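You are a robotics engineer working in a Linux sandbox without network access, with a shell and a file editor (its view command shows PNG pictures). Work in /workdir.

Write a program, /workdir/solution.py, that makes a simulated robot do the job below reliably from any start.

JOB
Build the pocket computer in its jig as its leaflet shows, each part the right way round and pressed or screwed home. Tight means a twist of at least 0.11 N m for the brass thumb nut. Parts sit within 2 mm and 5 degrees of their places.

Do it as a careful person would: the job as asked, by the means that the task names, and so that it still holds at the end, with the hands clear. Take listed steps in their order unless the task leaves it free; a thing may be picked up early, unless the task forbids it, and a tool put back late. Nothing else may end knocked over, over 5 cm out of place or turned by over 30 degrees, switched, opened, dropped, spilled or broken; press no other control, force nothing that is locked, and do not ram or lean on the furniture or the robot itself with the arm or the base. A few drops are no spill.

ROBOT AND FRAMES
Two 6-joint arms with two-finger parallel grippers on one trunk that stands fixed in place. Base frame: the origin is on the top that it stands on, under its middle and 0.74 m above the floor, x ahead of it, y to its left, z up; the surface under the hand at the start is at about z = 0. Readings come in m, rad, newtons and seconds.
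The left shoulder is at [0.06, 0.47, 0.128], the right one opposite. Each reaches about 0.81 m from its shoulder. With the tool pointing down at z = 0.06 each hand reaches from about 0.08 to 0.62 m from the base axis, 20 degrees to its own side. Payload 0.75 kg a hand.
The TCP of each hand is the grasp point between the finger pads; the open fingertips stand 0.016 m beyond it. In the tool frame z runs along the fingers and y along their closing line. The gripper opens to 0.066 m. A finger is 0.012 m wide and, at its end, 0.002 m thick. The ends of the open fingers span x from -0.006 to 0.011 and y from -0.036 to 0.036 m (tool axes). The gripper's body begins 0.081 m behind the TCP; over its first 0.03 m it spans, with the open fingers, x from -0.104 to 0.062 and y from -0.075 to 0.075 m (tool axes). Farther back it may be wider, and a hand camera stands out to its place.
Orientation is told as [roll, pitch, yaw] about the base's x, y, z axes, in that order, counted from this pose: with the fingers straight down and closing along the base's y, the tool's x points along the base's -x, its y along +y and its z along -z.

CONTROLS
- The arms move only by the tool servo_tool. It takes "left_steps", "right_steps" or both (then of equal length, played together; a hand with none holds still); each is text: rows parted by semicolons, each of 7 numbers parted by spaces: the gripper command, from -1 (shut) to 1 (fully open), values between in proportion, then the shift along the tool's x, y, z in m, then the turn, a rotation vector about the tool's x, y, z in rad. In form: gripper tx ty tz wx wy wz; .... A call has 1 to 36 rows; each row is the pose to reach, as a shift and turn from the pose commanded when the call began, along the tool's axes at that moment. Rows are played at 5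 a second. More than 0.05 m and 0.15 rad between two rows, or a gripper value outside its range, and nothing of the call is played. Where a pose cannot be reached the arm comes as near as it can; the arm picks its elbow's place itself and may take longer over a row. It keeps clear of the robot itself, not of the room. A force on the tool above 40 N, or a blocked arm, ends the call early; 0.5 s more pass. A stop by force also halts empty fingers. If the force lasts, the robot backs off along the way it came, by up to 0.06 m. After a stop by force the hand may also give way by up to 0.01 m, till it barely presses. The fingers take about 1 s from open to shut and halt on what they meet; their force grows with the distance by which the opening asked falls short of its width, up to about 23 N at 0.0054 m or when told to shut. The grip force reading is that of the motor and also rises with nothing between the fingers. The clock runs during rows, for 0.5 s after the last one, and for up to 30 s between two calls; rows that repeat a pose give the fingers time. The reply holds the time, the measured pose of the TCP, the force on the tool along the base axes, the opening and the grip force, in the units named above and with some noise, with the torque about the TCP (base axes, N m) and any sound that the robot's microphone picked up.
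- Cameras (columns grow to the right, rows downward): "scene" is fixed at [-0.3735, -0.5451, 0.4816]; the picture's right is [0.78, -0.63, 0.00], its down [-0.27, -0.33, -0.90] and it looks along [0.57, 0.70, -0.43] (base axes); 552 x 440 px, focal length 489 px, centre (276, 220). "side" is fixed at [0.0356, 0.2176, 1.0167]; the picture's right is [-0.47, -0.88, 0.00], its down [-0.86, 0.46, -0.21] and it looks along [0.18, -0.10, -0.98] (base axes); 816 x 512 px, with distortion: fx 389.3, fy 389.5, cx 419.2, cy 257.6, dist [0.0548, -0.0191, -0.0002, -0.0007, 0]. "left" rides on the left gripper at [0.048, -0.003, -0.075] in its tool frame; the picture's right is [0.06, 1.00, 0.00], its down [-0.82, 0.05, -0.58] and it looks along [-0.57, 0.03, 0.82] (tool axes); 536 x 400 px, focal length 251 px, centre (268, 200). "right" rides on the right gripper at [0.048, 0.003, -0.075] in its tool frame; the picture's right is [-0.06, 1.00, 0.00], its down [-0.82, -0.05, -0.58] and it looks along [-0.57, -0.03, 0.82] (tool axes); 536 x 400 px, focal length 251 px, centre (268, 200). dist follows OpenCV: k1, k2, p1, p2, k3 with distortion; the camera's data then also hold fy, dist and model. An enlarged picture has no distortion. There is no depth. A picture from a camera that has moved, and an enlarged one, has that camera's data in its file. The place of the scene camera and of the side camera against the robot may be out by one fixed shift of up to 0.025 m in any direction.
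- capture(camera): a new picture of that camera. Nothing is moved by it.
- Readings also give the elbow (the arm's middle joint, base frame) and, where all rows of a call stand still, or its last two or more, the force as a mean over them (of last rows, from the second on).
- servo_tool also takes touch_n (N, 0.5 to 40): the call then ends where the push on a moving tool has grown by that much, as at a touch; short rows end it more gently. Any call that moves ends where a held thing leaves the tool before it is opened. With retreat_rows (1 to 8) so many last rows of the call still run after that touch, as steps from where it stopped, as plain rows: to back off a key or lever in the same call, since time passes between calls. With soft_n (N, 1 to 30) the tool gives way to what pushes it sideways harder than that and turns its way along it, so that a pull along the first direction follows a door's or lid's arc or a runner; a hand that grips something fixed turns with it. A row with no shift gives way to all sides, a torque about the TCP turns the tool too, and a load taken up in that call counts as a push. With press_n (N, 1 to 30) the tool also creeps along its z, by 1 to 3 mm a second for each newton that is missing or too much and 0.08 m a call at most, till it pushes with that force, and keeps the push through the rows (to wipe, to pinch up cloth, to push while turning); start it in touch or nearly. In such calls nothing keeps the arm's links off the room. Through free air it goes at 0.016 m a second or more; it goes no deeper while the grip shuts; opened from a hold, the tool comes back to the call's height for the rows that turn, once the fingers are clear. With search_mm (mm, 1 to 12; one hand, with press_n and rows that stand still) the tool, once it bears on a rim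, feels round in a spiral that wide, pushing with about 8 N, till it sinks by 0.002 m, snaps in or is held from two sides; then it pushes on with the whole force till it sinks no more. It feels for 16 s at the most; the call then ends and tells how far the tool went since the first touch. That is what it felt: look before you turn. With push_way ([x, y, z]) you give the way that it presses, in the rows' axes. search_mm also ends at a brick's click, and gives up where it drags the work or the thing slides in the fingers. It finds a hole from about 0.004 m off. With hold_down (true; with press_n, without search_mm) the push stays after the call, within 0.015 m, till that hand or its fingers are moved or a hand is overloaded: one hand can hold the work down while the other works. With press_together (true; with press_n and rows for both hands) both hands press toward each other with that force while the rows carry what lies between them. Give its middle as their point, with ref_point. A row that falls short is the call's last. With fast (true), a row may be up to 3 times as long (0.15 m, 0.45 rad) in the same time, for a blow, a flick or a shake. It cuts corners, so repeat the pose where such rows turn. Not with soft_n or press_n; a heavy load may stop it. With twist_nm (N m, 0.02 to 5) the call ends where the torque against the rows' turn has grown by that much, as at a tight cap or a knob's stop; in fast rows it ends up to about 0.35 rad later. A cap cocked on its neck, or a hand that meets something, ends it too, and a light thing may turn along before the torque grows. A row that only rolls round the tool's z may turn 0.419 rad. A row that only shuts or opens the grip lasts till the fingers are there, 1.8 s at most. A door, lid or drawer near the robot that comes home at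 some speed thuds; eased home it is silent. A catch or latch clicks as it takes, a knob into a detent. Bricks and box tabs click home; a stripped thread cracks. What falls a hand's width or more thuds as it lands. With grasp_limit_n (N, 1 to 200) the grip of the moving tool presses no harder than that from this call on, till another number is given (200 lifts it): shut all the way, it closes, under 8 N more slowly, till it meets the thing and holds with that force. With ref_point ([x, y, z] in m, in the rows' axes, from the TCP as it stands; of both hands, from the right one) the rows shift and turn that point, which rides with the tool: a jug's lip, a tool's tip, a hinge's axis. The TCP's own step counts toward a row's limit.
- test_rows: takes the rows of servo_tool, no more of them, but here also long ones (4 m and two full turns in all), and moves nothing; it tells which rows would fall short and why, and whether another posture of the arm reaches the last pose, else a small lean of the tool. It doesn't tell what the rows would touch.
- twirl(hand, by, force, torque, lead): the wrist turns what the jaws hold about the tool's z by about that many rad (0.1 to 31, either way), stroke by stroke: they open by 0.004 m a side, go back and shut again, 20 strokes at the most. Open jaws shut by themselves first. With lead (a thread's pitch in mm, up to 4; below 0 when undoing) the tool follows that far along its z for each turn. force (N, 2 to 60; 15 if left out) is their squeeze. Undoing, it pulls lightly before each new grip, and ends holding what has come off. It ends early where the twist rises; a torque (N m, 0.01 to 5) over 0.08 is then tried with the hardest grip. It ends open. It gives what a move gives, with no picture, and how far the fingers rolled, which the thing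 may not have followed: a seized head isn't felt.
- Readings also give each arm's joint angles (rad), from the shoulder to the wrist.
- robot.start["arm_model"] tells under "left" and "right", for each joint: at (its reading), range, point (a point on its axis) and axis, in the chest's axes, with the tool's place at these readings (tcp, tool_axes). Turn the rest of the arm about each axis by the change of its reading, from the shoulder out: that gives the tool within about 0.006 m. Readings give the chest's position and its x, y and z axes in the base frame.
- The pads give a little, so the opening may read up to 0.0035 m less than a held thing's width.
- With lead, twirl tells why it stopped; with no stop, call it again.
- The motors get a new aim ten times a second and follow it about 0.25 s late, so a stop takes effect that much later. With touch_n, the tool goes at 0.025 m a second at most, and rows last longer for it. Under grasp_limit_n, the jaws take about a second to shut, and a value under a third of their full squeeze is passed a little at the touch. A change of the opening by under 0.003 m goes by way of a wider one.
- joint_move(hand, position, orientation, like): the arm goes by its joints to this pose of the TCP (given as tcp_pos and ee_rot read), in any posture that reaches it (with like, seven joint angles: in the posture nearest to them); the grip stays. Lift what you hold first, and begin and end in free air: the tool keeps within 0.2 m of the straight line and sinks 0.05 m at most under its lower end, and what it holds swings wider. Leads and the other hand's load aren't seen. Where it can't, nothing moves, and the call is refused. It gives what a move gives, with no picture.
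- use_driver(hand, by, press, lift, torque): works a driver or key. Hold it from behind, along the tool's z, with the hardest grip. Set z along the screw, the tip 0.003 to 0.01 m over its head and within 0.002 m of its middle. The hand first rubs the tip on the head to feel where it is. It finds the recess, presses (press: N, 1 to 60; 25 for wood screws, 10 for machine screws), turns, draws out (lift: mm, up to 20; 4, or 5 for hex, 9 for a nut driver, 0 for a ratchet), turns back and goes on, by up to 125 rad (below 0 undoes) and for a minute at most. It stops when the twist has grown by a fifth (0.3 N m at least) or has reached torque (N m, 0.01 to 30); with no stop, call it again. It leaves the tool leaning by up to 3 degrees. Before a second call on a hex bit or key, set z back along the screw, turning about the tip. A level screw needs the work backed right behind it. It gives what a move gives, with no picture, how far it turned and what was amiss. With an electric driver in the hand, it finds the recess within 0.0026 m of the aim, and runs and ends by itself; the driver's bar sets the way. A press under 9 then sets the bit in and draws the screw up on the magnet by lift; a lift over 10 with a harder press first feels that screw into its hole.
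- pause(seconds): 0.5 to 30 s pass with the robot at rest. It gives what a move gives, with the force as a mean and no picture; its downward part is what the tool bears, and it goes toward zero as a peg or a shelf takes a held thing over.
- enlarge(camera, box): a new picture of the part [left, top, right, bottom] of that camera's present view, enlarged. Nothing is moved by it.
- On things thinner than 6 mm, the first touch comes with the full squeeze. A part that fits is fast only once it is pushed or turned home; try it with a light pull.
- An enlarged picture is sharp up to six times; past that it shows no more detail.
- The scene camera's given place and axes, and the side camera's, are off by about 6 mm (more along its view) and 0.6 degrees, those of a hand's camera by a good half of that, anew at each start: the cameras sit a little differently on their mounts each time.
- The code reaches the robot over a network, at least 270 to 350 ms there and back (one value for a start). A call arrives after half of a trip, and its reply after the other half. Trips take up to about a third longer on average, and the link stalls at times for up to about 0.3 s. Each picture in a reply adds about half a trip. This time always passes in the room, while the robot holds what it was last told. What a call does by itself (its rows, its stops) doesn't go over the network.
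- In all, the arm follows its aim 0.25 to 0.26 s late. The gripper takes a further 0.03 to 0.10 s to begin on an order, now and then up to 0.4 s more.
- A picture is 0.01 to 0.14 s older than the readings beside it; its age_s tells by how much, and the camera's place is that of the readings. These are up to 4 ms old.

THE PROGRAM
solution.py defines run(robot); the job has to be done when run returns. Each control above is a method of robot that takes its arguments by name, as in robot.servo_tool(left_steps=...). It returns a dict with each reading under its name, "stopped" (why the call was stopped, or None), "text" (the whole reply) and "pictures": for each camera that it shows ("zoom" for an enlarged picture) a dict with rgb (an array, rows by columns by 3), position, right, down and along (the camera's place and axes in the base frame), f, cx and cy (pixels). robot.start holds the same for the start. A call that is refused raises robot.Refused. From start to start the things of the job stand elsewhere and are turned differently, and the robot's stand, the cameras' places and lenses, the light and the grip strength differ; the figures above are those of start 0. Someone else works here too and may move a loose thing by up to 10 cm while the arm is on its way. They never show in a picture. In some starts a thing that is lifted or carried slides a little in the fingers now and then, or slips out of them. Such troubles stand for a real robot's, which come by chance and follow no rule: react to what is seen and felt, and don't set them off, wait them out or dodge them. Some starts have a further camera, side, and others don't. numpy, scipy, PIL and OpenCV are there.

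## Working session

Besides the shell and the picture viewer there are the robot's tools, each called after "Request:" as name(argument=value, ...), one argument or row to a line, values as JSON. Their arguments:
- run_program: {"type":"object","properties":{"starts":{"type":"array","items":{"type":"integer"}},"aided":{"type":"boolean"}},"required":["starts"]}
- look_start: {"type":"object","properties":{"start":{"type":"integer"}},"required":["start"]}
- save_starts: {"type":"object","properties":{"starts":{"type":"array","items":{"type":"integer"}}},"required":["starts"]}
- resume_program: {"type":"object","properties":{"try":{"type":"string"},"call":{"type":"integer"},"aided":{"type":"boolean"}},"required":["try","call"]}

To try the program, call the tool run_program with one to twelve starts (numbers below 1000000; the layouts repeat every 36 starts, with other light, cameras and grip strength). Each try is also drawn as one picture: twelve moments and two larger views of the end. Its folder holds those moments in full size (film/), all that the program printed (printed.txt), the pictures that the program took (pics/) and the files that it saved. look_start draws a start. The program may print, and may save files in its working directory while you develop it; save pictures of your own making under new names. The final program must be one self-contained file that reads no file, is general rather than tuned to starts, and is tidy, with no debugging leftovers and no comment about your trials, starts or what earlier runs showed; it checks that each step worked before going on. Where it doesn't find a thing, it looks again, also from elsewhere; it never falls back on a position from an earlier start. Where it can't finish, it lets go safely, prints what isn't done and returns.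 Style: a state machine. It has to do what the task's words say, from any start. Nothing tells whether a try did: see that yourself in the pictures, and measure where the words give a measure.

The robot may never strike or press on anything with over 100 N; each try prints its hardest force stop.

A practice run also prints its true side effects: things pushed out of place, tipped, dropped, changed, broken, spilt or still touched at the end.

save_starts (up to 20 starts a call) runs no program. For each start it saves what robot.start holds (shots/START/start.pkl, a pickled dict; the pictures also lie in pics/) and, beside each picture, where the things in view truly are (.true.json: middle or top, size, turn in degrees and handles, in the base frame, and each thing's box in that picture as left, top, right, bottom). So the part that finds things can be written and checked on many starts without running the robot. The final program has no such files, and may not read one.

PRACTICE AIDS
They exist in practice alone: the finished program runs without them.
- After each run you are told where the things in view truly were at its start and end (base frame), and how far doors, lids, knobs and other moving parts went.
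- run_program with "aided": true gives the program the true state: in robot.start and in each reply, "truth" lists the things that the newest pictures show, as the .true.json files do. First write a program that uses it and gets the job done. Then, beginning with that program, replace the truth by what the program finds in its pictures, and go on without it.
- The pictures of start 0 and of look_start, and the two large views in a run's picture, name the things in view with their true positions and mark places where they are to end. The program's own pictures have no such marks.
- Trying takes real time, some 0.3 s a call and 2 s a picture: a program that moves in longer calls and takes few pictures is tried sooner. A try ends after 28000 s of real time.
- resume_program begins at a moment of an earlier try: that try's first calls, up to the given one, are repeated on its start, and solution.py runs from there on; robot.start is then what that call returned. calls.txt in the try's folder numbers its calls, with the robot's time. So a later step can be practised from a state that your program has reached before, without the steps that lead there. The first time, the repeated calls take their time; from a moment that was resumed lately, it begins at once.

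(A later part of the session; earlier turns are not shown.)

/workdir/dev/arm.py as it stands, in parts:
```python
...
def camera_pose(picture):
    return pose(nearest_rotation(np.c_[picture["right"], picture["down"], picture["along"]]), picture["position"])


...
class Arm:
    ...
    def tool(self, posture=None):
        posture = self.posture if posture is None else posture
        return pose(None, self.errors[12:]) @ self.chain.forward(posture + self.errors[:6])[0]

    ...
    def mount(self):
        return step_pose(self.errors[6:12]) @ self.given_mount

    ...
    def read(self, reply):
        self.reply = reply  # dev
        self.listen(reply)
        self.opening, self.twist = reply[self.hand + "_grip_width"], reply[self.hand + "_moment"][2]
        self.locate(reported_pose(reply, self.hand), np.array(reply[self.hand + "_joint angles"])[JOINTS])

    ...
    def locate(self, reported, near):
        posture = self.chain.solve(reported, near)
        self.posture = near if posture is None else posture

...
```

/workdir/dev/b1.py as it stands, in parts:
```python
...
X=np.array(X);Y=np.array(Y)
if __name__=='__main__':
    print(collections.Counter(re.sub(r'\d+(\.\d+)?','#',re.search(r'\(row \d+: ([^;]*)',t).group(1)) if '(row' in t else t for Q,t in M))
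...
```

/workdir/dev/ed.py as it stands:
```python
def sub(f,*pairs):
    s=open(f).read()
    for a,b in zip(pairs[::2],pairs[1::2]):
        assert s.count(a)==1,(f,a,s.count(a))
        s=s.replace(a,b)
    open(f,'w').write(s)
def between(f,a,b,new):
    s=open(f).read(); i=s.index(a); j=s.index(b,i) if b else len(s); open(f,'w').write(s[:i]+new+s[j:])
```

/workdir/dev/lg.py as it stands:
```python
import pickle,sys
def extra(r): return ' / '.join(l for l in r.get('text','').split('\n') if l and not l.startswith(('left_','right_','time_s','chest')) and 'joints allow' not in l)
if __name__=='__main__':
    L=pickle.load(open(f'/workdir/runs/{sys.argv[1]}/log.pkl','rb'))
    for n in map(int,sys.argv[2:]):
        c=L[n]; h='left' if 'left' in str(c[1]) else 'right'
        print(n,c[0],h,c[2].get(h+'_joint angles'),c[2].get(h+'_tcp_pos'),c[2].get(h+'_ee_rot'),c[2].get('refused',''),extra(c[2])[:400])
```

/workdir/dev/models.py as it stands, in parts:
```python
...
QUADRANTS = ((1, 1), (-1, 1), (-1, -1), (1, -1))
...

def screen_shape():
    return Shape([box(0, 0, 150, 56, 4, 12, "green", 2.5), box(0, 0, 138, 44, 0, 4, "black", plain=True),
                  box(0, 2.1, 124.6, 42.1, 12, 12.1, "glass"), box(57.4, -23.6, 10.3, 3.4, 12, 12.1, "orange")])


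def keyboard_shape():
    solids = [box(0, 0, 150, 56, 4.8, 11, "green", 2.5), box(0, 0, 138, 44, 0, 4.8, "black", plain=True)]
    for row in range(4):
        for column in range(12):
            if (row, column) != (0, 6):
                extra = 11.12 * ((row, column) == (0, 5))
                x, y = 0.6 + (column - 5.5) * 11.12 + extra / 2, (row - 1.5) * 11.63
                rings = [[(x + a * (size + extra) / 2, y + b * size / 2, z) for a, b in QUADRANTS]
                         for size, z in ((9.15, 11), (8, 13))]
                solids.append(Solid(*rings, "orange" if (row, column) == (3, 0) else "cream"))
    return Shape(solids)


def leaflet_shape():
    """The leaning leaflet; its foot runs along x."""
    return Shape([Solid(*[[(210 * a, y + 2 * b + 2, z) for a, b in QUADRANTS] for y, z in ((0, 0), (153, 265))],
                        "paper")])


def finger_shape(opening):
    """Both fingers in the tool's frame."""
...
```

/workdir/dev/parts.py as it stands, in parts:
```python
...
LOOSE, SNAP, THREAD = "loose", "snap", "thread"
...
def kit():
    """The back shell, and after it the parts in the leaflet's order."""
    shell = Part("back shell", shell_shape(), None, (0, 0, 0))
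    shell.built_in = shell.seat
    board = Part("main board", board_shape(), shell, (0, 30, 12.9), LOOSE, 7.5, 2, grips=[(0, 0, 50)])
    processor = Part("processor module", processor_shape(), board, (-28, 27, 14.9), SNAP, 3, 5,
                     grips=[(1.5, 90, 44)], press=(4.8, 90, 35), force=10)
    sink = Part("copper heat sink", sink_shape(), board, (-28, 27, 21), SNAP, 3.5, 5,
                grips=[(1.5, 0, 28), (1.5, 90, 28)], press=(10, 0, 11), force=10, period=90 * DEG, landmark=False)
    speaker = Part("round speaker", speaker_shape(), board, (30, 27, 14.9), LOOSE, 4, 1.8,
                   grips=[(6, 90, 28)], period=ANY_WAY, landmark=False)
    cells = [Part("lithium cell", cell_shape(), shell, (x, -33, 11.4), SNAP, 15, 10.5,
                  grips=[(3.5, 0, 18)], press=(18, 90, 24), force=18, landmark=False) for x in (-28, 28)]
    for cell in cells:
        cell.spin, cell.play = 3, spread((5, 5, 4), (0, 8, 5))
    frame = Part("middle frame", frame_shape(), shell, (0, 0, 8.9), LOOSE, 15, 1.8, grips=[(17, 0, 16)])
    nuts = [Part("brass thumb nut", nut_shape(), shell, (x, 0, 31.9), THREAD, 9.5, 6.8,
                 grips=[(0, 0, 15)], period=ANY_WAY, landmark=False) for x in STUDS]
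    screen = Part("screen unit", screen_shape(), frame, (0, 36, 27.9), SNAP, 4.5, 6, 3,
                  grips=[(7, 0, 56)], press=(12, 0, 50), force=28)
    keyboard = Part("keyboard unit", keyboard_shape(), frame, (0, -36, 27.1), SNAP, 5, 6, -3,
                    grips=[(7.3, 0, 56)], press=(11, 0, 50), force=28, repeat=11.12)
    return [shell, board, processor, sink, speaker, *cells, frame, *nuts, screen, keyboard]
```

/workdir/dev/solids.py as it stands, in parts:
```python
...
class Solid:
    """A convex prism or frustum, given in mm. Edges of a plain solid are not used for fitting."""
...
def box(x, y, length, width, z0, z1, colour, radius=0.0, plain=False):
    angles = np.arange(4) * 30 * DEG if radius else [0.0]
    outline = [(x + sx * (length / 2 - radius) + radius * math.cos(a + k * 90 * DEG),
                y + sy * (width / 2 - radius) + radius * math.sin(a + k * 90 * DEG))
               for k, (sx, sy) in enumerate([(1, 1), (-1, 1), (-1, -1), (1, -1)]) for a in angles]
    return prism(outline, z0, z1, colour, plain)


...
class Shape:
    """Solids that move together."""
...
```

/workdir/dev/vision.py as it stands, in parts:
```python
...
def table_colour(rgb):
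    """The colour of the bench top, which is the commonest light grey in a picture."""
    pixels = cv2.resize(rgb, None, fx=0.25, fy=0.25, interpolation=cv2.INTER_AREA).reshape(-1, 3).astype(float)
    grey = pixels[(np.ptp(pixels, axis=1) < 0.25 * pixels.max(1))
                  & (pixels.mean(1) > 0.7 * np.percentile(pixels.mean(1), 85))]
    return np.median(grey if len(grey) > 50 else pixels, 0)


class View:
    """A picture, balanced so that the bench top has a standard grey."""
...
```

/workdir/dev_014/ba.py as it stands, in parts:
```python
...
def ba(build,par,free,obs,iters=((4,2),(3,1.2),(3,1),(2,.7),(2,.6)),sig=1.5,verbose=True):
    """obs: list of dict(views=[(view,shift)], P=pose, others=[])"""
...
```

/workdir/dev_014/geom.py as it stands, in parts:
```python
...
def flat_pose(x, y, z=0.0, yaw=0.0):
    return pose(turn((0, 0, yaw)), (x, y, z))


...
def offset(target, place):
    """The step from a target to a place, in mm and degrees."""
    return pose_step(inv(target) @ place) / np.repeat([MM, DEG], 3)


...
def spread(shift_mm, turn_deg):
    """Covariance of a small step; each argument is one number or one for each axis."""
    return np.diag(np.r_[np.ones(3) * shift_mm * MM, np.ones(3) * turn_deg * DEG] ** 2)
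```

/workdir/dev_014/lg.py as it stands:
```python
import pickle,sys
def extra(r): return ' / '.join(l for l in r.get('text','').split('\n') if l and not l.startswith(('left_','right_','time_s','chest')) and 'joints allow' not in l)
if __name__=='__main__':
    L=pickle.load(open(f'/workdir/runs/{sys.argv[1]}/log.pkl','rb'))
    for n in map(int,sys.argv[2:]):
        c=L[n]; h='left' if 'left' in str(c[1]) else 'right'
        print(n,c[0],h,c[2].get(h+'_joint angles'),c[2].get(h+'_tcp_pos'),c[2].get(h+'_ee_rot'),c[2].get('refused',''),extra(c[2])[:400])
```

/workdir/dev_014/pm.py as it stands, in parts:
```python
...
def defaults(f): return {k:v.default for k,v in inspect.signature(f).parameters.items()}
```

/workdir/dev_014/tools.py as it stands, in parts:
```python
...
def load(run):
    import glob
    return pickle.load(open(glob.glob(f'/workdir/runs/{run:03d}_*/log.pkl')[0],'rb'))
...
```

View /tmp/m.png

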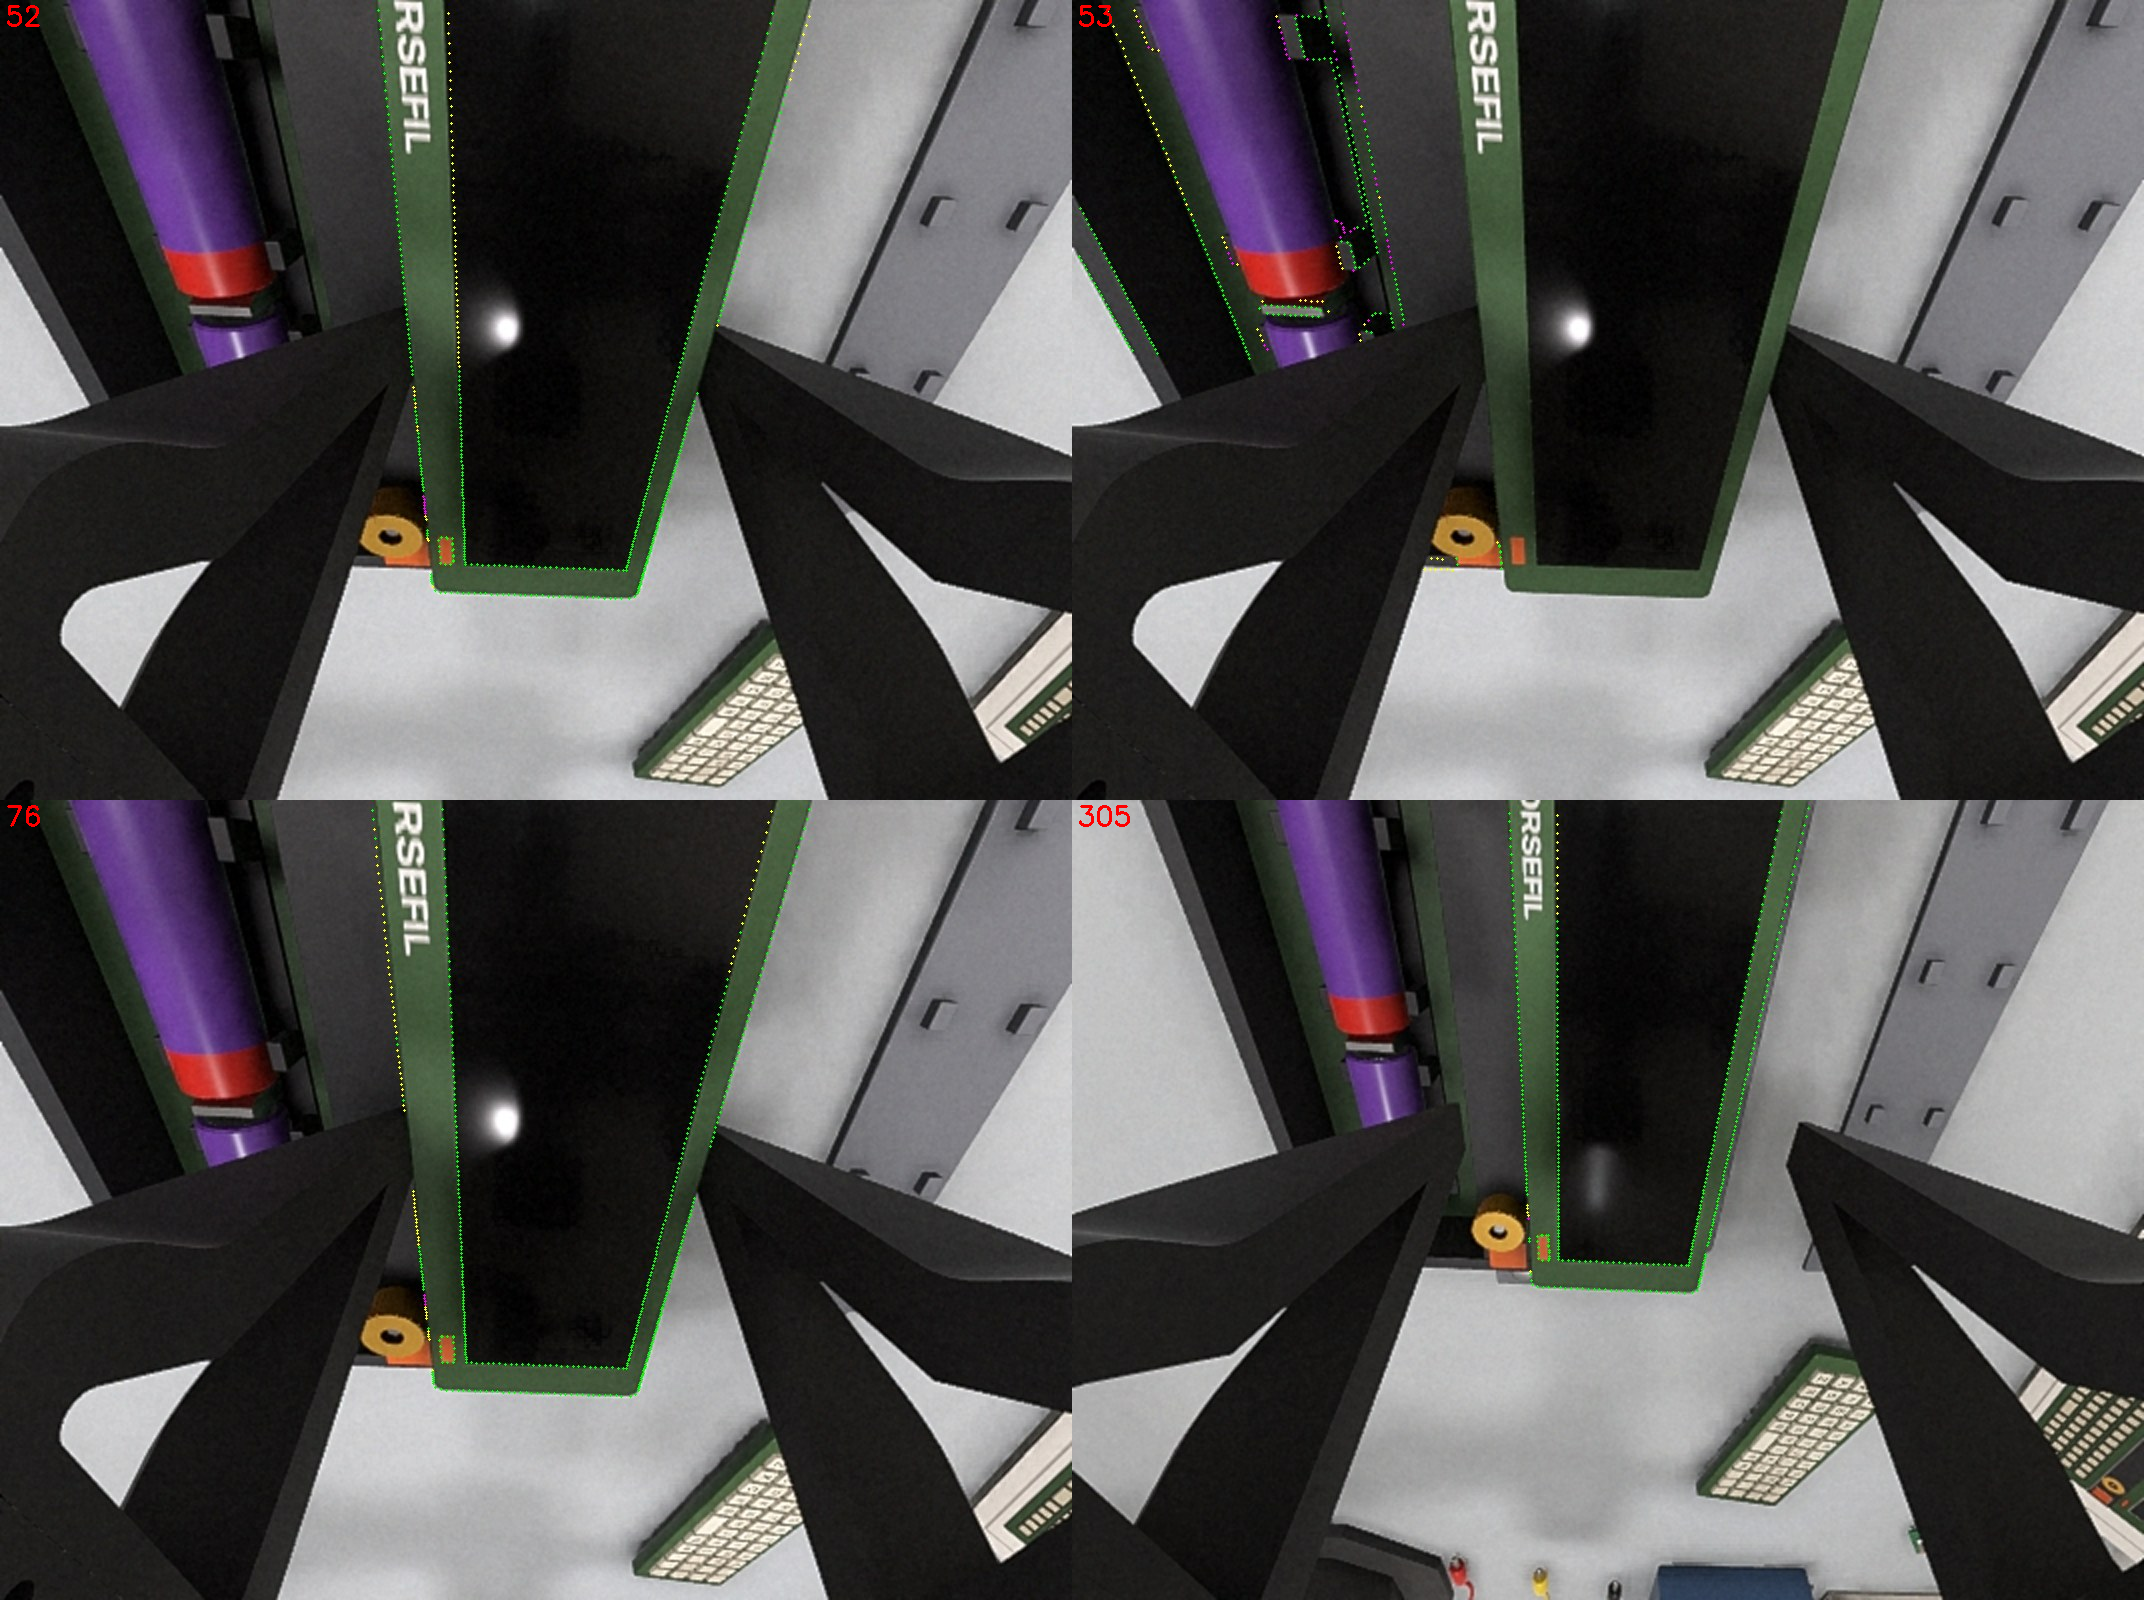

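```bash
cd /workdir/dev; cat pm.py tools.py ba.py; cat ../ovm.py; grep -o '"name": "\(screen\|keyboard\) unit"[^}]*' ../shots/13/pics/*side.true.json | head -3; python -c "
import json,glob
for t in json.load(open(glob.glob('/workdir/shots/13/pics/*side.true.json')[0]))['things']: print(t['name'],t['size'],t['foot_top_z'])"; ls ../runs/016_start13/pics | head -3;  ls ../runs/016_start13/pics | wc -l
```

```text
from ba import *
import inspect
def frame(L=150,W=128,H=23,t=5,bw=16,zb=15,h1=-62,h2=48,hd=6,ox=67.5,ol=12,ow=12,Hb=23):
    S=[box(0,a*(W-t)/2,L,t,0,H,'black') for a in(-1,1)]+[box(a*(L-t)/2,0,t,W-2*t,0,H,'black') for a in(-1,1)]
    S+=[box(0,0,L-2*t,bw,zb,Hb,'black'),box(ox,0,ol,ow,Hb,Hb+.1,'orange')]+[disc(x,0,hd,Hb,Hb+.05,'glass') for x in(h1,h2)]
    return Shape(S)
def screen(L=150,W=56,z0=4,H=12,gl=124,gw=42,gy=1.5,gx=0,ox=57,oy=-23.5,ol=10,ow=3.4,fx=65,fy=24,fl=8,fw=4):
    return Shape([box(0,0,L,W,z0,H,'green',2.5),box(gx,gy,gl,gw,H,H+.1,'glass'),box(ox,oy,ol,ow,H,H+.1,'orange')])
def key(L=150,W=56,z0=4,zt=10,H=13,px=11,py=11.5,kb=9,kt=7.6,x0=0,y0=0):
    S=[box(0,0,L,W,z0,zt,'green',2.5)]
    for r in range(4):
        for c in range(12):
            if r==0 and c==6: continue
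            x=x0+(c-5.5)*px; y=y0+(r-1.5)*py; e=0
            if r==0 and c==5: x+=px/2; e=px
            S.append(Solid(*[[(x+a*(k+e)/2,y+b*k/2,z) for a,b in((1,1),(-1,1),(-1,-1),(1,-1))] for k,z in((kb,zt),(kt,H))],'orange' if (r,c)==(3,0) else 'cream'))
    return Shape(S)
def board(L=112,W=50,t=2,H=9,p1=-27,p2=1,p3=29,pl=14,pl2=16,py=20.5,pw=9,sx=-27,sy=-3,sl=40.4,sw=18,st=2,zs=5,rx=30,ry=-3,ro=20.5,ri=16.5,zr=6,cx=1,cl=24,cy=-22.5,cw=5,zc=9,ox=-52,oy=-3,ol=4,ow=24,hx=50,hy=18,hd=7.5):
    S=[box(0,0,L,W,0,t,'blue',2),box(cx,cy,cl,cw,t,zc,'cream'),box(ox,oy,ol,ow,t,t+.1,'orange')]
    S+=[box(x,py,l,pw,H-.2,H,'metal') for x,l in((p1,pl),(p2,pl2),(p3,pl))]+[box(x,py,l,pw,t,H-.2,'glass',plain=True) for x,l in((p1,pl),(p2,pl2),(p3,pl))]
    S+=[box(sx,sy+a*(sw-st)/2,sl,st,t,zs,'cream') for a in(-1,1)]+[box(sx+a*(sl-st)/2,sy,st,sw-2*st,t,zs,'cream') for a in(-1,1)]
    o,i=circle(ro)[::2]+(rx,ry),circle(ri)[::2]+(rx,ry)
    S+=[prism([o[k-1],o[k],i[k],i[k-1]],t,zr,'black') for k in range(16)]
    S+=[disc(a*hx,hy,hd,t,t+.05,'brass') for a in(-1,1)]
    return Shape(S)
def cpu(L=44,W=30,z0=3,zt=5,H=8,lx=0,ll=22,lw=22,ox=-20,ol=4,ow=24):
    return Shape([box(0,0,L,W,z0,zt,'pcb',1.5),box(lx,0,ll+2,lw+2,zt,H-1,'pcb',plain=True),box(lx,0,ll,lw,H-.1,H,'metal'),box(ox,0,ol,ow,zt,zt+.1,'orange')])
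def sink(L=28,zb=4,H=10,p=6.25,k=3):
    return Shape([box(0,0,L,L,0,zb,'copper')]+[box(a*p,b*p,k,k,zb,H,'copper') for a in range(-2,3) for b in range(-2,3)])
def speaker(D=28,z0=4,H=12,d=16,g=23,zg=12.4):
    return Shape([disc(0,0,D,z0,H,'black'),disc(0,0,d,0,z0,'black'),disc(0,0,g,H,zg,'grille')])
def nut(D=15,H=11,d=5.6):
    return Shape([disc(0,0,D,0,H,'brass'),disc(0,0,d,H,H+.05,'glass')])
def cell(L=50,D=18,xr=16,b=7,e=25):
    return Shape([rod(-L/2,xr,9,D,'purple'),rod(xr,e,9,D,'red')])
def defaults(f): return {k:v.default for k,v in inspect.signature(f).parameters.items()}
import sys,pickle,time
sys.path.insert(0,'/workdir')
from vision import *
from mont import mont
def camT(p): 
    U,_,V=np.linalg.svd(np.c_[p['right'],p['down'],p['along']]); return pose(U@V,p['position'])
def load(run):
    import glob
    return pickle.load(open(glob.glob(f'/workdir/runs/{run:03d}_*/log.pkl')[0],'rb'))
def groups(L):
    G=[]
    for i,(n,k,r) in enumerate(L):
        if n=='capture':
            p=r['pictures'][k['camera']]; w=table_colour(p['rgb'])
            G.append(dict(i=i,tag=k['tag'],hand=k['camera'],T=camT(p),views=[View(p,w)],white=w,pics=[p]))
        if n=='enlarge' and G:
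            G[-1]['views'].append(View(r['pictures']['zoom'],G[-1]['white'])); G[-1]['pics'].append(r['pictures']['zoom'])
    return G
def draw(view,bodies,scale=1,others=(),colour=None):
    im=np.clip(view.rgb,0,255).astype(np.uint8)
    if scale!=1: im=cv2.resize(im,None,fx=scale,fy=scale,interpolation=cv2.INTER_CUBIC)
    for k,(s,T) in enumerate(bodies):
        o=Outline(view,s,T,[b for j,b in enumerate(bodies) if j!=k]+list(others),spacing=4/scale**.5,most=3000)
        if len(o.points)<1: continue
        off,tr=o.offsets(T,3)
        for p,a,t in zip((view.project(apply(T,o.points))+.5)*scale-.5,off,tr):
            c=(0,255,0) if t>.2 and abs(a)<.9 else (255,255,0) if t>.2 else (255,0,255)
            x,y=int(round(p[0])),int(round(p[1]))
            if 0<=x<im.shape[1] and 0<=y<im.shape[0]: im[y,x]=c
            if scale>1.4: cv2.circle(im,(x,y),1,c,-1)
    return im
def ortho(view,T,z,x0,x1,y0,y1,res,grid=10,plane='xy'):
    xs=np.arange(x0,x1,1/res); ys=np.arange(y1,y0,-1/res)
    X,Y=np.meshgrid(xs,ys); Z=np.full_like(X,z)
    P={'xy':(X,Y,Z),'xz':(X,Z,Y),'yz':(Z,X,Y)}[plane]
    px=view.project(apply(T,np.stack(P,-1)*MM)).astype(np.float32)
    im=np.clip(cv2.remap(view.rgb,px[...,0],px[...,1],cv2.INTER_CUBIC),0,255).astype(np.uint8)
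    im=np.ascontiguousarray(im); ov=im.copy()
    for x in np.arange(math.ceil(x0/grid)*grid,x1,grid):
        u=int(round((x-x0)*res)); ov[:,u:u+1]=(0,255,255); cv2.putText(im,f'{x:g}',(u+1,10),0,.35,(255,255,0)); cv2.putText(ov,f'{x:g}',(u+1,10),0,.35,(255,255,0))
    for y in np.arange(math.ceil(y0/grid)*grid,y1,grid):
        v=int(round((y1-y)*res)); ov[v:v+1]=(0,255,255); cv2.putText(im,f'{y:g}',(0,v-1),0,.35,(255,255,0)); cv2.putText(ov,f'{y:g}',(0,v-1),0,.35,(255,255,0))
    return cv2.addWeighted(im,.7,ov,.3,0)
def save(im,path='/tmp/m.png'): cv2.imwrite(path,im[:,:,::-1])
def camcov(place,mm,deg,omm=0.01,odeg=0.01):
    A=adjoint(inv(place)); return A@spread(mm,deg)@A.T+spread(omm,odeg)
np.set_printoptions(precision=2,suppress=True,linewidth=170)
def ps(T):
    s=pose_step(T); return np.r_[s[:3]/MM,s[3:]/DEG]
import glob,os
class Fake:
    def __init__(s,start): s.start=start
def loadrun(d):
    """log with pixels restored"""
    d=glob.glob('/workdir/runs/'+d)[0]
    L=pickle.load(open(d+'/log.pkl','rb'))
    fs=sorted([f for f in glob.glob(d+'/pics/*.png') if not os.path.basename(f).startswith('000')],key=lambda f:int(os.path.basename(f).split('_')[0]))
    ps_=[p for n,k,r in L[1:] for p in r.get('pictures',{}).values()]
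    for p,f in zip(ps_,fs): p['file']=f
    return d,L
def pix(p):
    if 'rgb' not in p: p['rgb']=cv2.imread(p['file'])[:,:,::-1].copy()
    return p
from tools import *
def ba(build,par,free,obs,iters=((4,2),(3,1.2),(3,1),(2,.7),(2,.6)),sig=1.5,verbose=True):
    """obs: list of dict(views=[(view,shift)], P=pose, others=[])"""
    par=dict(par); p0=dict(par); n=len(free)
    for reach,tol in iters:
        S=build(**par); Sp=[build(**{**par,k:par[k]+.05}) for k in free]
        rows=[];offs=[];trs=[]
        for gi,o in enumerate(obs):
            for v,sh in o['views']:
                P=sh@o['P']; ol=Outline(v,S,P,o.get('others',[]),spacing=3,most=1500)
                if len(ol.points)<5: continue
                sc=math.sqrt(v.f/251)
                off,tr=ol.offsets(P,math.ceil(reach*sc)); J=ol.jacobian(P)
                a,b=S.edges[ol.edge,0],S.edges[ol.edge,1]; t=(((ol.points-a)*(b-a)).sum(1)/((b-a)**2).sum(1))[:,None]
                R=np.zeros((len(off),n+6*len(obs))); R[:,n+6*gi:n+6*gi+6]=J*np.r_[[MM]*3,[DEG]*3]
                for k,s in enumerate(Sp):
                    R[:,k]=((s.edges[ol.edge,0]*(1-t)+s.edges[ol.edge,1]*t-ol.points)*J[:,:3]).sum(1)/.05
                rows.append(R/sc);offs.append(off/sc);trs.append(tr)
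        R=np.vstack(rows);off=np.concatenate(offs);tr=np.concatenate(trs)
        pw=np.r_[np.full(n,1/sig**2),np.full(6*len(obs),.1)]; away=np.r_[[par[k]-p0[k] for k in free],np.zeros(6*len(obs))]
        x=np.zeros(R.shape[1])
        for _ in range(8):
            m=off-R@x; w=tr/(1+(m/tol)**2)**2
            N=R.T@(R*w[:,None])+np.diag(pw); x=np.linalg.solve(N,R.T@(w*off)-pw*away)
        for k,name in enumerate(free): par[name]+=x[k]
        for gi,o in enumerate(obs): o['P']=o['P']@step_pose(x[n+6*gi:n+6*gi+6]*np.r_[[MM]*3,[DEG]*3])
    sd=np.sqrt(np.diag(inv(N)))
    if verbose:
        print('support',np.mean((tr>.2)&(abs(m)<.9)).round(2),'rms',np.sqrt((w*m*m).sum()/w.sum()).round(3))
        print(', '.join(f'{k}={par[k]:.2f}({sd[i]:.2f})' for i,k in enumerate(free)))
    return par
def obs_of(g,P): return dict(views=[(v,inv(camT(p))@g['T']) for v,p in zip(g['views'],g['pics'])],P=P,tag=g['tag'])
def cone(x,y,d0,d1,z0,z1,c): return Solid([(x+a,y+b,z0) for a,b in circle(d0)],[(x+a,y+b,z1) for a,b in circle(d1)],c)
import sys,cv2,glob
from mont import mont
d=sys.argv[1]; cols=int(sys.argv[2]); sc=float(sys.argv[3]); ims=[]
for a in sys.argv[4:]:
    n,*c=a.split(':'); im=cv2.imread(f'/workdir/runs/{d}/ov/{int(n):03d}.jpg')[:,:,::-1].copy()
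    if c: im=im[100:560,250:820].copy()
    cv2.putText(im,n,(5,25),0,.9,(255,0,0),2); ims.append(im)
mont(ims,cols,'/tmp/m.png',sc)
"name": "screen unit", "centre": [0.365, 0.201, 0.006], "size": [0.15, 0.056, 0.012], "yaw": 102.0, "tilt": 0, "foot_top_z": [0.0, 0.012], "box": [282, 147, 373, 191]
"name": "keyboard unit", "centre": [0.389, -0.22, 0.006], "size": [0.15, 0.056, 0.013], "yaw": -103.0, "tilt": 0, "foot_top_z": [0.0, 0.013], "box": [530, 144, 625, 199]
main board [0.112, 0.05, 0.009] [0.0, 0.009]
round speaker [0.028, 0.028, 0.012] [0.0, 0.013]
middle frame [0.15, 0.128, 0.023] [0.0, 0.023]
processor module [0.044, 0.03, 0.008] [0.0, 0.008]
copper heat sink [0.028, 0.028, 0.01] [0.0, 0.01]
lithium cell [0.05, 0.018, 0.018] [0.0, 0.018]
lithium cell [0.05, 0.018, 0.018] [0.0, 0.018]
brass thumb nut [0.015, 0.015, 0.011] [0.0, 0.011]
brass thumb nut [0.015, 0.015, 0.011] [0.0, 0.011]
screen unit [0.15, 0.056, 0.012] [0.0, 0.012]
keyboard unit [0.15, 0.056, 0.013] [0.0, 0.013]
back shell [0.15, 0.128, 0.036] [0.005, 0.041]
pocket computer leaflet [0.42, 0.193, 0.265] [0.0, 0.265]
yellow banana plug [0.011, 0.011, 0.046] [0.0, 0.011]
red banana plug [0.011, 0.011, 0.046] [0.0, 0.011]
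black banana plug [0.011, 0.011, 0.046] [0.0, 0.011]
1001_left.json
1001_left.png
1010_left.json
374
```

```bash
cd /workdir/dev; cat > m1.py <<'E'
from pm import *
from job import *
d='/workdir/runs/016_start13'
L=pickle.load(open(d+'/log.pkl','rb'))
fs=sorted([f for f in glob.glob(d+'/pics/*.png')],key=lambda f:int(os.path.basename(f).split('_')[0]))
caps=[(i,c) for i,c in enumerate(L) if c[0]=='capture']; fs=fs[-len(caps):]
B=pickle.load(open(d+'/ck/884.pkl','rb'))[2]
def view(n):
    k=[i for i,_ in caps].index(n-635); h=caps[k][1][1]['camera']; p=dict(caps[k][1][2]['pictures'][h]); p['rgb']=cv2.imread(fs[k])[:,:,::-1].copy()
    a=B.arms[h=='right']; a.locate(camera_pose(p)@inv(a.given_mount),np.array(L[n-636][2][h+'_joint angles'])[JOINTS])
    v=View(p,table_colour(p['rgb'])); v.place=a.tool()@a.mount(); v.fingers=(finger_shape(L[n-636][2][h+'_grip_width']),inv(a.mount()))
    T=L[n-635][2]['truth']; T=T.get('things',T) if isinstance(T,dict) else T
    return v,T
def screen(L=150,W=56,z0=4,H=11.5,zg=12,gl=124.6,gw=42.1,gy=2.1,gx=0,ox=57.4,oy=-23.6,ol=10.3,ow=3.4):
    return Shape([box(0,0,L,W,z0,H,'green',2.5),box(0, 0, 138, 44, 0, z0, "black", plain=True),box(gx,gy,gl,gw,H,zg,'glass'),box(ox,oy,ol,ow,H,H+.1,'orange')])
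if __name__=='__main__':
  obs=[]
  for n in (889,891,893,895,898,902,920,1137,1141,1143,1395+2,1401,1403,1455,1457,1477,1499):
    try: v,T=view(n)
    except Exception as e: print(n,'-'); continue
    t=[t for t in T if t['name']=='screen unit'][0]
    P=inv(v.place)@flat_pose(*t['centre'][:2],t['centre'][2]-.006,t['yaw']*DEG)
    f=fit([v],screen_shape(),P,spread(4,2),[v.fingers]); print(n,round(f.support,2),offset(P,f.place))
    obs.append(dict(views=[(v,np.eye(4))],P=f.place,others=[v.fingers],P0=P))
  par=ba(screen,defaults(screen),'W z0 H gl gw gy gx ox oy ol ow'.split(),obs)
  for o in obs: print(offset(o['P0'],o['P']))
E
python m1.py
```

```text
889 0.92 [-0.08  5.65 -2.25  0.22 -0.18 -0.25]
891 0.99 [ 0.31  5.69 -2.36  0.51 -0.29 -0.24]
893 0.91 [ 0.47  5.57 -2.12  0.71 -0.31 -0.25]
895 0.93 [ 0.73  5.29 -1.96  0.81 -0.44 -0.19]
898 0.87 [-0.61 -5.7  -1.39 -0.19 -0.2   0.38]
902 0.81 [-1.02 -6.03 -1.23 -0.64  0.33  0.29]
920 0.8 [-0.57 -5.39 -1.21 -0.45  0.16  0.45]
1137 0.89 [-4.37 -2.41 -3.32 -0.38 -0.26  0.07]
1141 0.89 [-4.9  -1.57 -3.43  0.54 -0.09  0.24]
1143 0.94 [-4.98 -0.97 -3.22  0.43 -0.14  0.27]
1397 0.94 [-4.6   3.88 -2.93  0.03 -0.31 -0.14]
1401 0.95 [-4.32  4.09 -3.19  0.25  0.02 -0.04]
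1403 0.98 [-3.86  3.77 -2.88  0.52 -0.21 -0.04]
1455 0.83 [-1.32 -6.39 -1.76 -0.35 -0.26 -0.32]
1457 0.85 [-1.22 -5.81 -1.43 -0.35 -0.15 -0.28]
1477 0.84 [-0.97 -6.06 -1.8  -0.38 -0.07 -0.28]
1499 0.84 [-0.84 -6.03 -1.62 -0.37 -0.09 -0.25]
support 0.91 rms 0.135
W=55.24(0.15), z0=5.16(0.98), H=11.08(0.15), gl=123.47(0.30), gw=41.63(0.13), gy=1.98(0.02), gx=-0.06(0.15), ox=57.42(0.12), oy=-23.54(0.08), ol=10.46(0.19), ow=3.35(0.09)
[-1.18  5.48  0.3   0.22 -0.07 -0.22]
[-1.1   5.58 -0.29  0.24 -0.21 -0.23]
[-1.15  5.45 -0.15  0.23 -0.22 -0.23]
[-0.82  5.19 -0.02  0.37 -0.34 -0.18]
[-2.19 -5.69  0.32 -0.55 -0.36  0.29]
[-2.33 -5.99  0.02 -0.66 -0.07  0.29]
[-1.77 -5.36  0.04 -0.51 -0.17  0.47]
[-4.29 -2.37 -1.91  0.81  0.07  0.2 ]
[-6.28 -1.69 -0.68  0.02 -0.06  0.28]
[-6.37 -1.07 -1.14 -0.01 -0.06  0.28]
[-5.2   3.9  -0.05 -0.11  0.5  -0.14]
[-5.52  4.   -0.56 -0.12  0.18 -0.04]
[-5.29  3.67 -0.8  -0.   -0.15 -0.06]
[-2.03 -6.29  0.01 -0.18 -0.22 -0.32]
[-2.08 -5.76  0.   -0.3  -0.23 -0.27]
[-1.68 -5.98 -0.03 -0.23 -0.04 -0.27]
[-1.65 -5.99  0.07 -0.29 -0.06 -0.24]
```

```bash
cd /workdir/dev; sed -i "s/^  par=ba.*/  for W in (56,55.6):\n    par=ba(screen,{**defaults(screen),'W':W,'H':11},'zg gl gw gy ox oy ol ow'.split(),obs)\n    for o in obs[4:7]+obs[-3:]: print(offset(o['P0'],o['P']))/; /^  for o in obs: print/d; s/print(n,round(f.support,2),offset(P,f.place))/pass/" m1.py; python m1.py
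```

```text
support 0.91 rms 0.144
zg=11.64(0.13), gl=123.74(0.29), gw=42.33(0.07), gy=2.03(0.02), ox=57.23(0.12), oy=-23.85(0.05), ol=10.57(0.19), ow=3.39(0.09)
[-0.54 -5.59 -0.68 -0.53 -0.35  0.29]
[-0.69 -5.9  -0.98 -0.65 -0.07  0.3 ]
[-0.13 -5.26 -0.96 -0.49 -0.17  0.47]
[-0.45 -5.68 -1.22 -0.3  -0.24 -0.27]
[-0.12 -5.91 -1.83 -0.27 -0.13 -0.28]
[-0.02 -5.89 -1.48 -0.32 -0.1  -0.25]
support 0.91 rms 0.14
zg=11.75(0.13), gl=123.64(0.28), gw=41.98(0.06), gy=2.01(0.02), ox=57.34(0.12), oy=-23.69(0.05), ol=10.51(0.19), ow=3.37(0.09)
[-1.41 -5.64 -0.12 -0.53 -0.36  0.29]
[-1.56 -5.95 -0.41 -0.69 -0.07  0.3 ]
[-0.99 -5.32 -0.39 -0.51 -0.17  0.47]
[-1.31 -5.72 -0.54 -0.29 -0.23 -0.27]
[-0.94 -5.95 -0.85 -0.26 -0.08 -0.28]
[-0.89 -5.95 -0.61 -0.34 -0.07 -0.25]
```

```bash
cd /workdir/dev; cat > m2.py <<'E'
from m1 import *
def key(L=150,W=55.6,z0=4,zt=11,H=13,px=11,py=11.5,kb=9.05,kt=7.9,x0=.6,y0=0):
    S=[box(0,0,L,W,z0,zt,'green',2.5), box(0, 0, 138, 44, 0, z0, "black", plain=True)]
    for r in range(4):
        for c in range(12):
            if r==0 and c==6: continue
            x=x0+(c-5.5)*px; y=y0+(r-1.5)*py; e=0
            if r==0 and c==5: x+=px/2; e=px
            S.append(Solid(*[[(x+a*(k+e)/2,y+b*k/2,z) for a,b in((1,1),(-1,1),(-1,-1),(1,-1))] for k,z in((kb,zt),(kt,H))],'orange' if (r,c)==(3,0) else 'cream'))
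    return Shape(S)
obs=[]
for n in (1504,1506,1508,1512,1521,1525,1527,1536,1538,1542,1552):
    try: v,T=view(n)
    except Exception as e: print(n,'-'); continue
    t=[t for t in T if t['name']=='keyboard unit'][0]
    P=inv(v.place)@flat_pose(t['centre'][0]-.006,t['centre'][1]+.0007,t['centre'][2]-.0065,t['yaw']*DEG)
    f=fit([v],keyboard_shape(),P,spread(2,1),[v.fingers]); print(n,round(f.support,2),offset(P,f.place))
    obs.append(dict(views=[(v,np.eye(4))],P=f.place,others=[v.fingers],P0=P))
par=ba(key,defaults(key),'L W z0 zt py kb kt x0 y0'.split(),obs)
for o in obs: print(offset(o['P0'],o['P']))
E
python m2.py
```

```text
1504 0.88 [ 0.96 -0.34 -0.6   0.58  0.61 -0.18]
1506 0.88 [ 1.19 -0.33 -0.43  0.36  0.31 -0.14]
1508 0.88 [ 1.48 -0.73 -0.26  0.3   0.23 -0.14]
1512 0.87 [ 1.56 -1.47 -1.2   0.23  0.22 -0.14]
1521 0.95 [ 0.07  0.11 -1.1  -0.59 -0.44  0.34]
1525 0.86 [ 1.42 -0.52 -0.47  0.53  0.57  0.44]
1527 0.86 [ 1.54 -0.57 -0.36  0.26  0.34  0.47]
1536 0.81 [ 0.54 -1.36 -0.4  -0.38 -0.24 -0.14]
1538 0.79 [-0.21 -1.13 -1.07 -0.19  0.15  0.05]
1542 0.8 [ 0.25 -1.44 -1.13  0.11  0.31  0.04]
1552 0.77 [ 0.37 -0.59 -0.65  0.24  0.53  0.05]
support 0.9 rms 0.175
L=149.58(0.28), W=55.24(0.04), z0=5.38(0.71), zt=10.82(0.04), py=11.48(0.01), kb=9.00(0.02), kt=8.07(0.01), x0=-0.21(0.14), y0=-0.07(0.02)
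[ 1.09 -0.2   1.45  0.5   0.83 -0.24]
[ 1.34 -0.22  0.94  0.21  0.45 -0.15]
[ 1.66 -0.64  0.88  0.2   0.39 -0.14]
[ 1.74 -1.38 -0.08  0.11  0.35 -0.16]
[ 0.98 -0.49  1.13 -0.6  -0.06  0.45]
[ 1.5  -0.4   1.65  0.44  0.95  0.36]
[ 1.76 -0.45  1.07  0.2   0.59  0.43]
[ 0.85 -1.26  0.69 -0.53 -0.14 -0.14]
[ 0.1  -1.06  0.02 -0.42  0.28  0.02]
[ 0.55 -1.37 -0.03 -0.08  0.43  0.01]
[ 0.63 -0.51  0.89  0.06  0.7   0.02]
```

```bash
cd /workdir/dev; sed -i "s/for W in (56,55.6)/for W in (55.4,)/; s/'W':W,/'W':W,'L':149.5,/" m1.py; python m1.py
```

```text
support 0.92 rms 0.14
zg=11.74(0.13), gl=123.25(0.28), gw=41.83(0.06), gy=2.00(0.02), ox=57.16(0.12), oy=-23.60(0.05), ol=10.48(0.19), ow=3.36(0.08)
[-1.61 -5.67  0.18 -0.54 -0.35  0.29]
[-1.73 -5.97 -0.12 -0.67 -0.06  0.3 ]
[-1.19 -5.34 -0.09 -0.51 -0.17  0.47]
[-1.5  -5.75 -0.19 -0.3  -0.23 -0.27]
[-1.12 -5.97 -0.37 -0.26 -0.08 -0.28]
[-1.08 -5.97 -0.2  -0.3  -0.07 -0.25]
```

```bash
cd /workdir/dev; python lg.py 016_start13 201 202 203 204 205 206 14 15 16 17 18 19 877 878 879 880 881 882 | cut -c1-250
```

```text
201 servo_tool right [1.178, 0.443, 0.0, 1.541, -0.01, 1.122, -0.014] [0.2389, -0.042, 0.0536] [-0.01, -0.037, 1.195]  
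202 servo_tool right [1.19, 0.443, 0.0, 1.541, 0.002, 1.112, 1.583] [0.2327, -0.037, 0.0535] [0.045, 0.002, -0.393]  stopped in row 7 (right hand): the held thing left the tool; the commanded pose is now the measured one
203 servo_tool right [1.196, 0.443, 0.0, 1.541, -0.005, 1.115, 1.573] [0.2319, -0.0375, 0.0535] [0.042, -0.005, -0.377]  
204 servo_tool right [1.196, 0.436, 0.0, 1.527, -0.005, 1.159, 1.573] [0.2302, -0.0409, 0.06] [0.017, -0.005, -0.377]  
205 joint_move right [1.196, 0.436, 0.0, 1.525, -0.005, 1.161, 1.573] [0.2304, -0.0407, 0.0604] [0.017, -0.005, -0.377]  
206 servo_tool right [1.196, 0.436, 0.0, 1.525, -0.007, 1.161, 1.574] [0.2304, -0.0407, 0.0605] [0.018, -0.007, -0.377]  
14 servo_tool left [1.126, 0.401, 0.0, 1.613, 0.061, 1.112, 0.01] [0.2427, 0.0626, 0.053] [-0.056, -0.016, -1.087]  
15 servo_tool left [1.121, 0.401, 0.0, 1.606, 0.059, 1.094, -2.665] [0.2475, 0.0586, 0.0548] [0.066, 0.011, 2.525]  stopped in row 10 (left hand): the held thing left the tool; the commanded pose is now the measured one
16 servo_tool left [1.119, 0.401, 0.0, 1.606, 0.059, 1.1, -2.662] [0.2471, 0.0594, 0.0552] [0.065, 0.005, 2.529]  
17 servo_tool left [1.119, 0.394, 0.0, 1.592, 0.059, 1.141, -2.66] [0.2456, 0.0624, 0.0617] [0.054, -0.014, 2.529]  
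18 joint_move left [1.119, 0.394, 0.0, 1.592, 0.061, 1.143, -2.656] [0.2455, 0.0624, 0.062] [0.055, -0.014, 2.533]  
19 servo_tool left [1.119, 0.394, 0.0, 1.59, 0.061, 1.143, -2.656] [0.2454, 0.0623, 0.0621] [0.055, -0.016, 2.533]  
877 capture right None None None  taken
878 servo_tool right [0.677, 0.255, 0.0, 1.726, -0.009, 1.112, 2.449] [0.3868, -0.2094, 0.0844] [0.037, 0.032, -1.768]  stopped in row 7 (right hand): the held thing left the tool; the commanded pose is now the measured one
879 pause right [0.677, 0.255, 0.0, 1.726, -0.009, 1.112, 2.449] [0.3868, -0.2094, 0.0844] [0.037, 0.032, -1.768]  
880 servo_tool right [0.677, 0.255, 0.0, 1.726, -0.009, 1.114, 2.447] [0.3867, -0.2095, 0.0844] [0.037, 0.032, -1.768]  
881 servo_tool right [0.677, 0.246, 0.0, 1.709, -0.009, 1.159, 2.447] [0.384, -0.2111, 0.0929] [0.024, 0.017, -1.768]  
882 joint_move right [0.677, 0.246, 0.0, 1.709, -0.009, 1.155, 2.447] [0.3845, -0.2107, 0.093] [0.026, 0.019, -1.768]  
```

```bash
cd /workdir/dev; python - <<'E'
from ed import *
between('models.py','def screen_shape','def leaflet_shape','''def screen_shape():
    return Shape([box(0, 0, 149.5, 55.4, 4, 11, "green", 2.5), box(0, 0, 138, 44, 0, 4, "black", plain=True),
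                  box(0, 2, 123.3, 41.8, 11, 11.8, "glass"), box(57.2, -23.6, 10.5, 3.4, 11, 11.1, "orange")])


def keyboard_shape():
    solids = [box(0, 0, 149.5, 55.4, 4, 10.9, "green", 2.5), box(0, 0, 138, 44, 0, 4, "black", plain=True)]
    for row in range(4):
        for column in range(12):
            if (row, column) != (0, 6):
                extra = 11 * ((row, column) == (0, 5))
                x, y = (column - 5.5) * 11 + extra / 2, (row - 1.5) * 11.5
                rings = [[(x + a * (size + extra) / 2, y + b * size / 2, z) for a, b in QUADRANTS]
                         for size, z in ((9, 10.9), (8.07, 13))]
                solids.append(Solid(*rings, "orange" if (row, column) == (3, 0) else "cream"))
    return Shape(solids)


''')
sub('parts.py','(0, -36, 27.1), SNAP, 5, 6, -3','(0, -36, 27.9), SNAP, 4.5, 6, -3','repeat=11.12','repeat=11','press=(12, 0, 50)','press=(11, 0, 50)')
E
ls ../runs; cat d0.py d5.py; python - <<'E'
from tools import *
from job import *
import json
for d in sorted(glob.glob('/workdir/runs/014_*')):
    f=sorted(glob.glob(d+'/ck/[0-9]*.pkl'),key=lambda f:int(os.path.basename(f)[:-4]))[0]
    B=pickle.load(open(f,'rb'))[2]; s=d.split('start')[1]
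    T=[t for f in glob.glob(f'/workdir/shots/{s}/pics/*.true.json') for t in json.load(open(f))['things']]
    lf=[t for t in T if 'leaflet' in t['name']][0]; sh=[t for t in T if 'shell' in t['name']][0]
    P=flat_pose(*lf['centre'][:2],0,lf['yaw']*DEG)@flat_pose(0,-.0995)
    print(s,B.leaflet.score,offset(P,B.leaflet.place),offset(flat_pose(*sh['centre'][:2],0,-90*DEG),B.jig_surveyed))
E
```

```text
003_start7
004_start7
005_start7
006_start7
007_start13
007_start26
007_start7
008_start0
008_start1
008_start14
008_start21
008_start30
008_start4
009_start0
010_start1
010_start13
011_start1
012_start13
012_start2
013_start1
013_start13
014_start1
014_start13
014_start2
014_start7
015_start13
016_start13
from tools import *
from bench import *
def load8(s):
    d,L=loadrun(f'008_start{s}'); B=Bench(Fake(L[0][2])); c=pickle.load(open(d+'/cal.pkl','rb'))
    for a,e in zip(B.arms,c['errors']): a.errors=e
    B.jig.place=c['jig']; V=[]; truth={}
    for i,(n,k,r) in enumerate(L):
        for t in r.get('truth',[]): truth[(t['name'],tuple(np.round(t['centre'],2)))]=t
        if n in('servo_tool','joint_move'):
            for a in B.arms: a.read(r)
        if n=='capture':
            a=B.arms[k['camera']=='right']
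            class R: 
                def capture(s,camera): pix(r['pictures'][camera]); return r
            a.robot=R(); v=a.look(); v.arm=a; V.append(v)
    return B,V,list(truth.values())
if __name__=='__main__':
    B,V,T=load8(int(sys.argv[1]))
    mont([np.clip(v.rgb,0,255).astype(np.uint8) for v in V[6:12]+V[18:24]],3,'/tmp/m.png',.9)
import d0
from d0 import *
from seeing import *
d0.Bench=Lookout
for s in map(int,sys.argv[1:]):
    B,V,T=load8(s); V=V[6:12]+V[18:24]; t0=time.time()
    B.find_leaflet(V[2:6]+V[8:]); print(s,ps(inv(B.jig.place)@B.leaflet.place),B.leaflet.score)
    for p in sorted(B.parts,key=lambda p:-p.pattern.radius):
        ok=B.discover(p,V)
        tr=[t for t in T if t['name']==p.name]
        def err(pl):
            t=min(tr,key=lambda t:norm(t['centre'][:2]-pl[:2,3])); return np.r_[(pl[:2,3]-t['centre'][:2])/MM,wrap((yaw_of(pl)-t['yaw']*DEG)*2*math.pi/p.period)/DEG*p.period/2/math.pi]
        R=[(round(sc,2),round(f.support,2),round(f.like,2),round(f.facing,1),f.count,err(v.place@f.place)) for sc,f,v in B.results]
        good=[r for r in R if norm(r[5][:2])<15 and abs(r[5][2])<15]; bad=[r for r in R if not(norm(r[5][:2])<15 and abs(r[5][2])<15)]
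        print('  ',p.name[:12].ljust(12),ok,*[str(max(X,key=lambda r:r[0],default=None)).replace('array','').replace('np.float64','') for X in (good,bad)])
    print(time.time()-t0)
1 198.37717358022928 [-102.65   -5.73    0.      0.      0.      0.35] [-4.76  0.56  0.    0.    0.    0.85]
13 123.84249810129404 [-110.48    1.96    0.      0.      0.      2.47] [-1.42 -6.53  0.    0.    0.   -0.03]
2 205.9376247227192 [ 1.56 -4.28  0.    0.    0.   -0.72] [ 0.59 -4.15  0.    0.    0.   -0.47]Traceback (most recent call last):
  File "<stdin>", line 8, in <module>
IndexError: list index out of range
```

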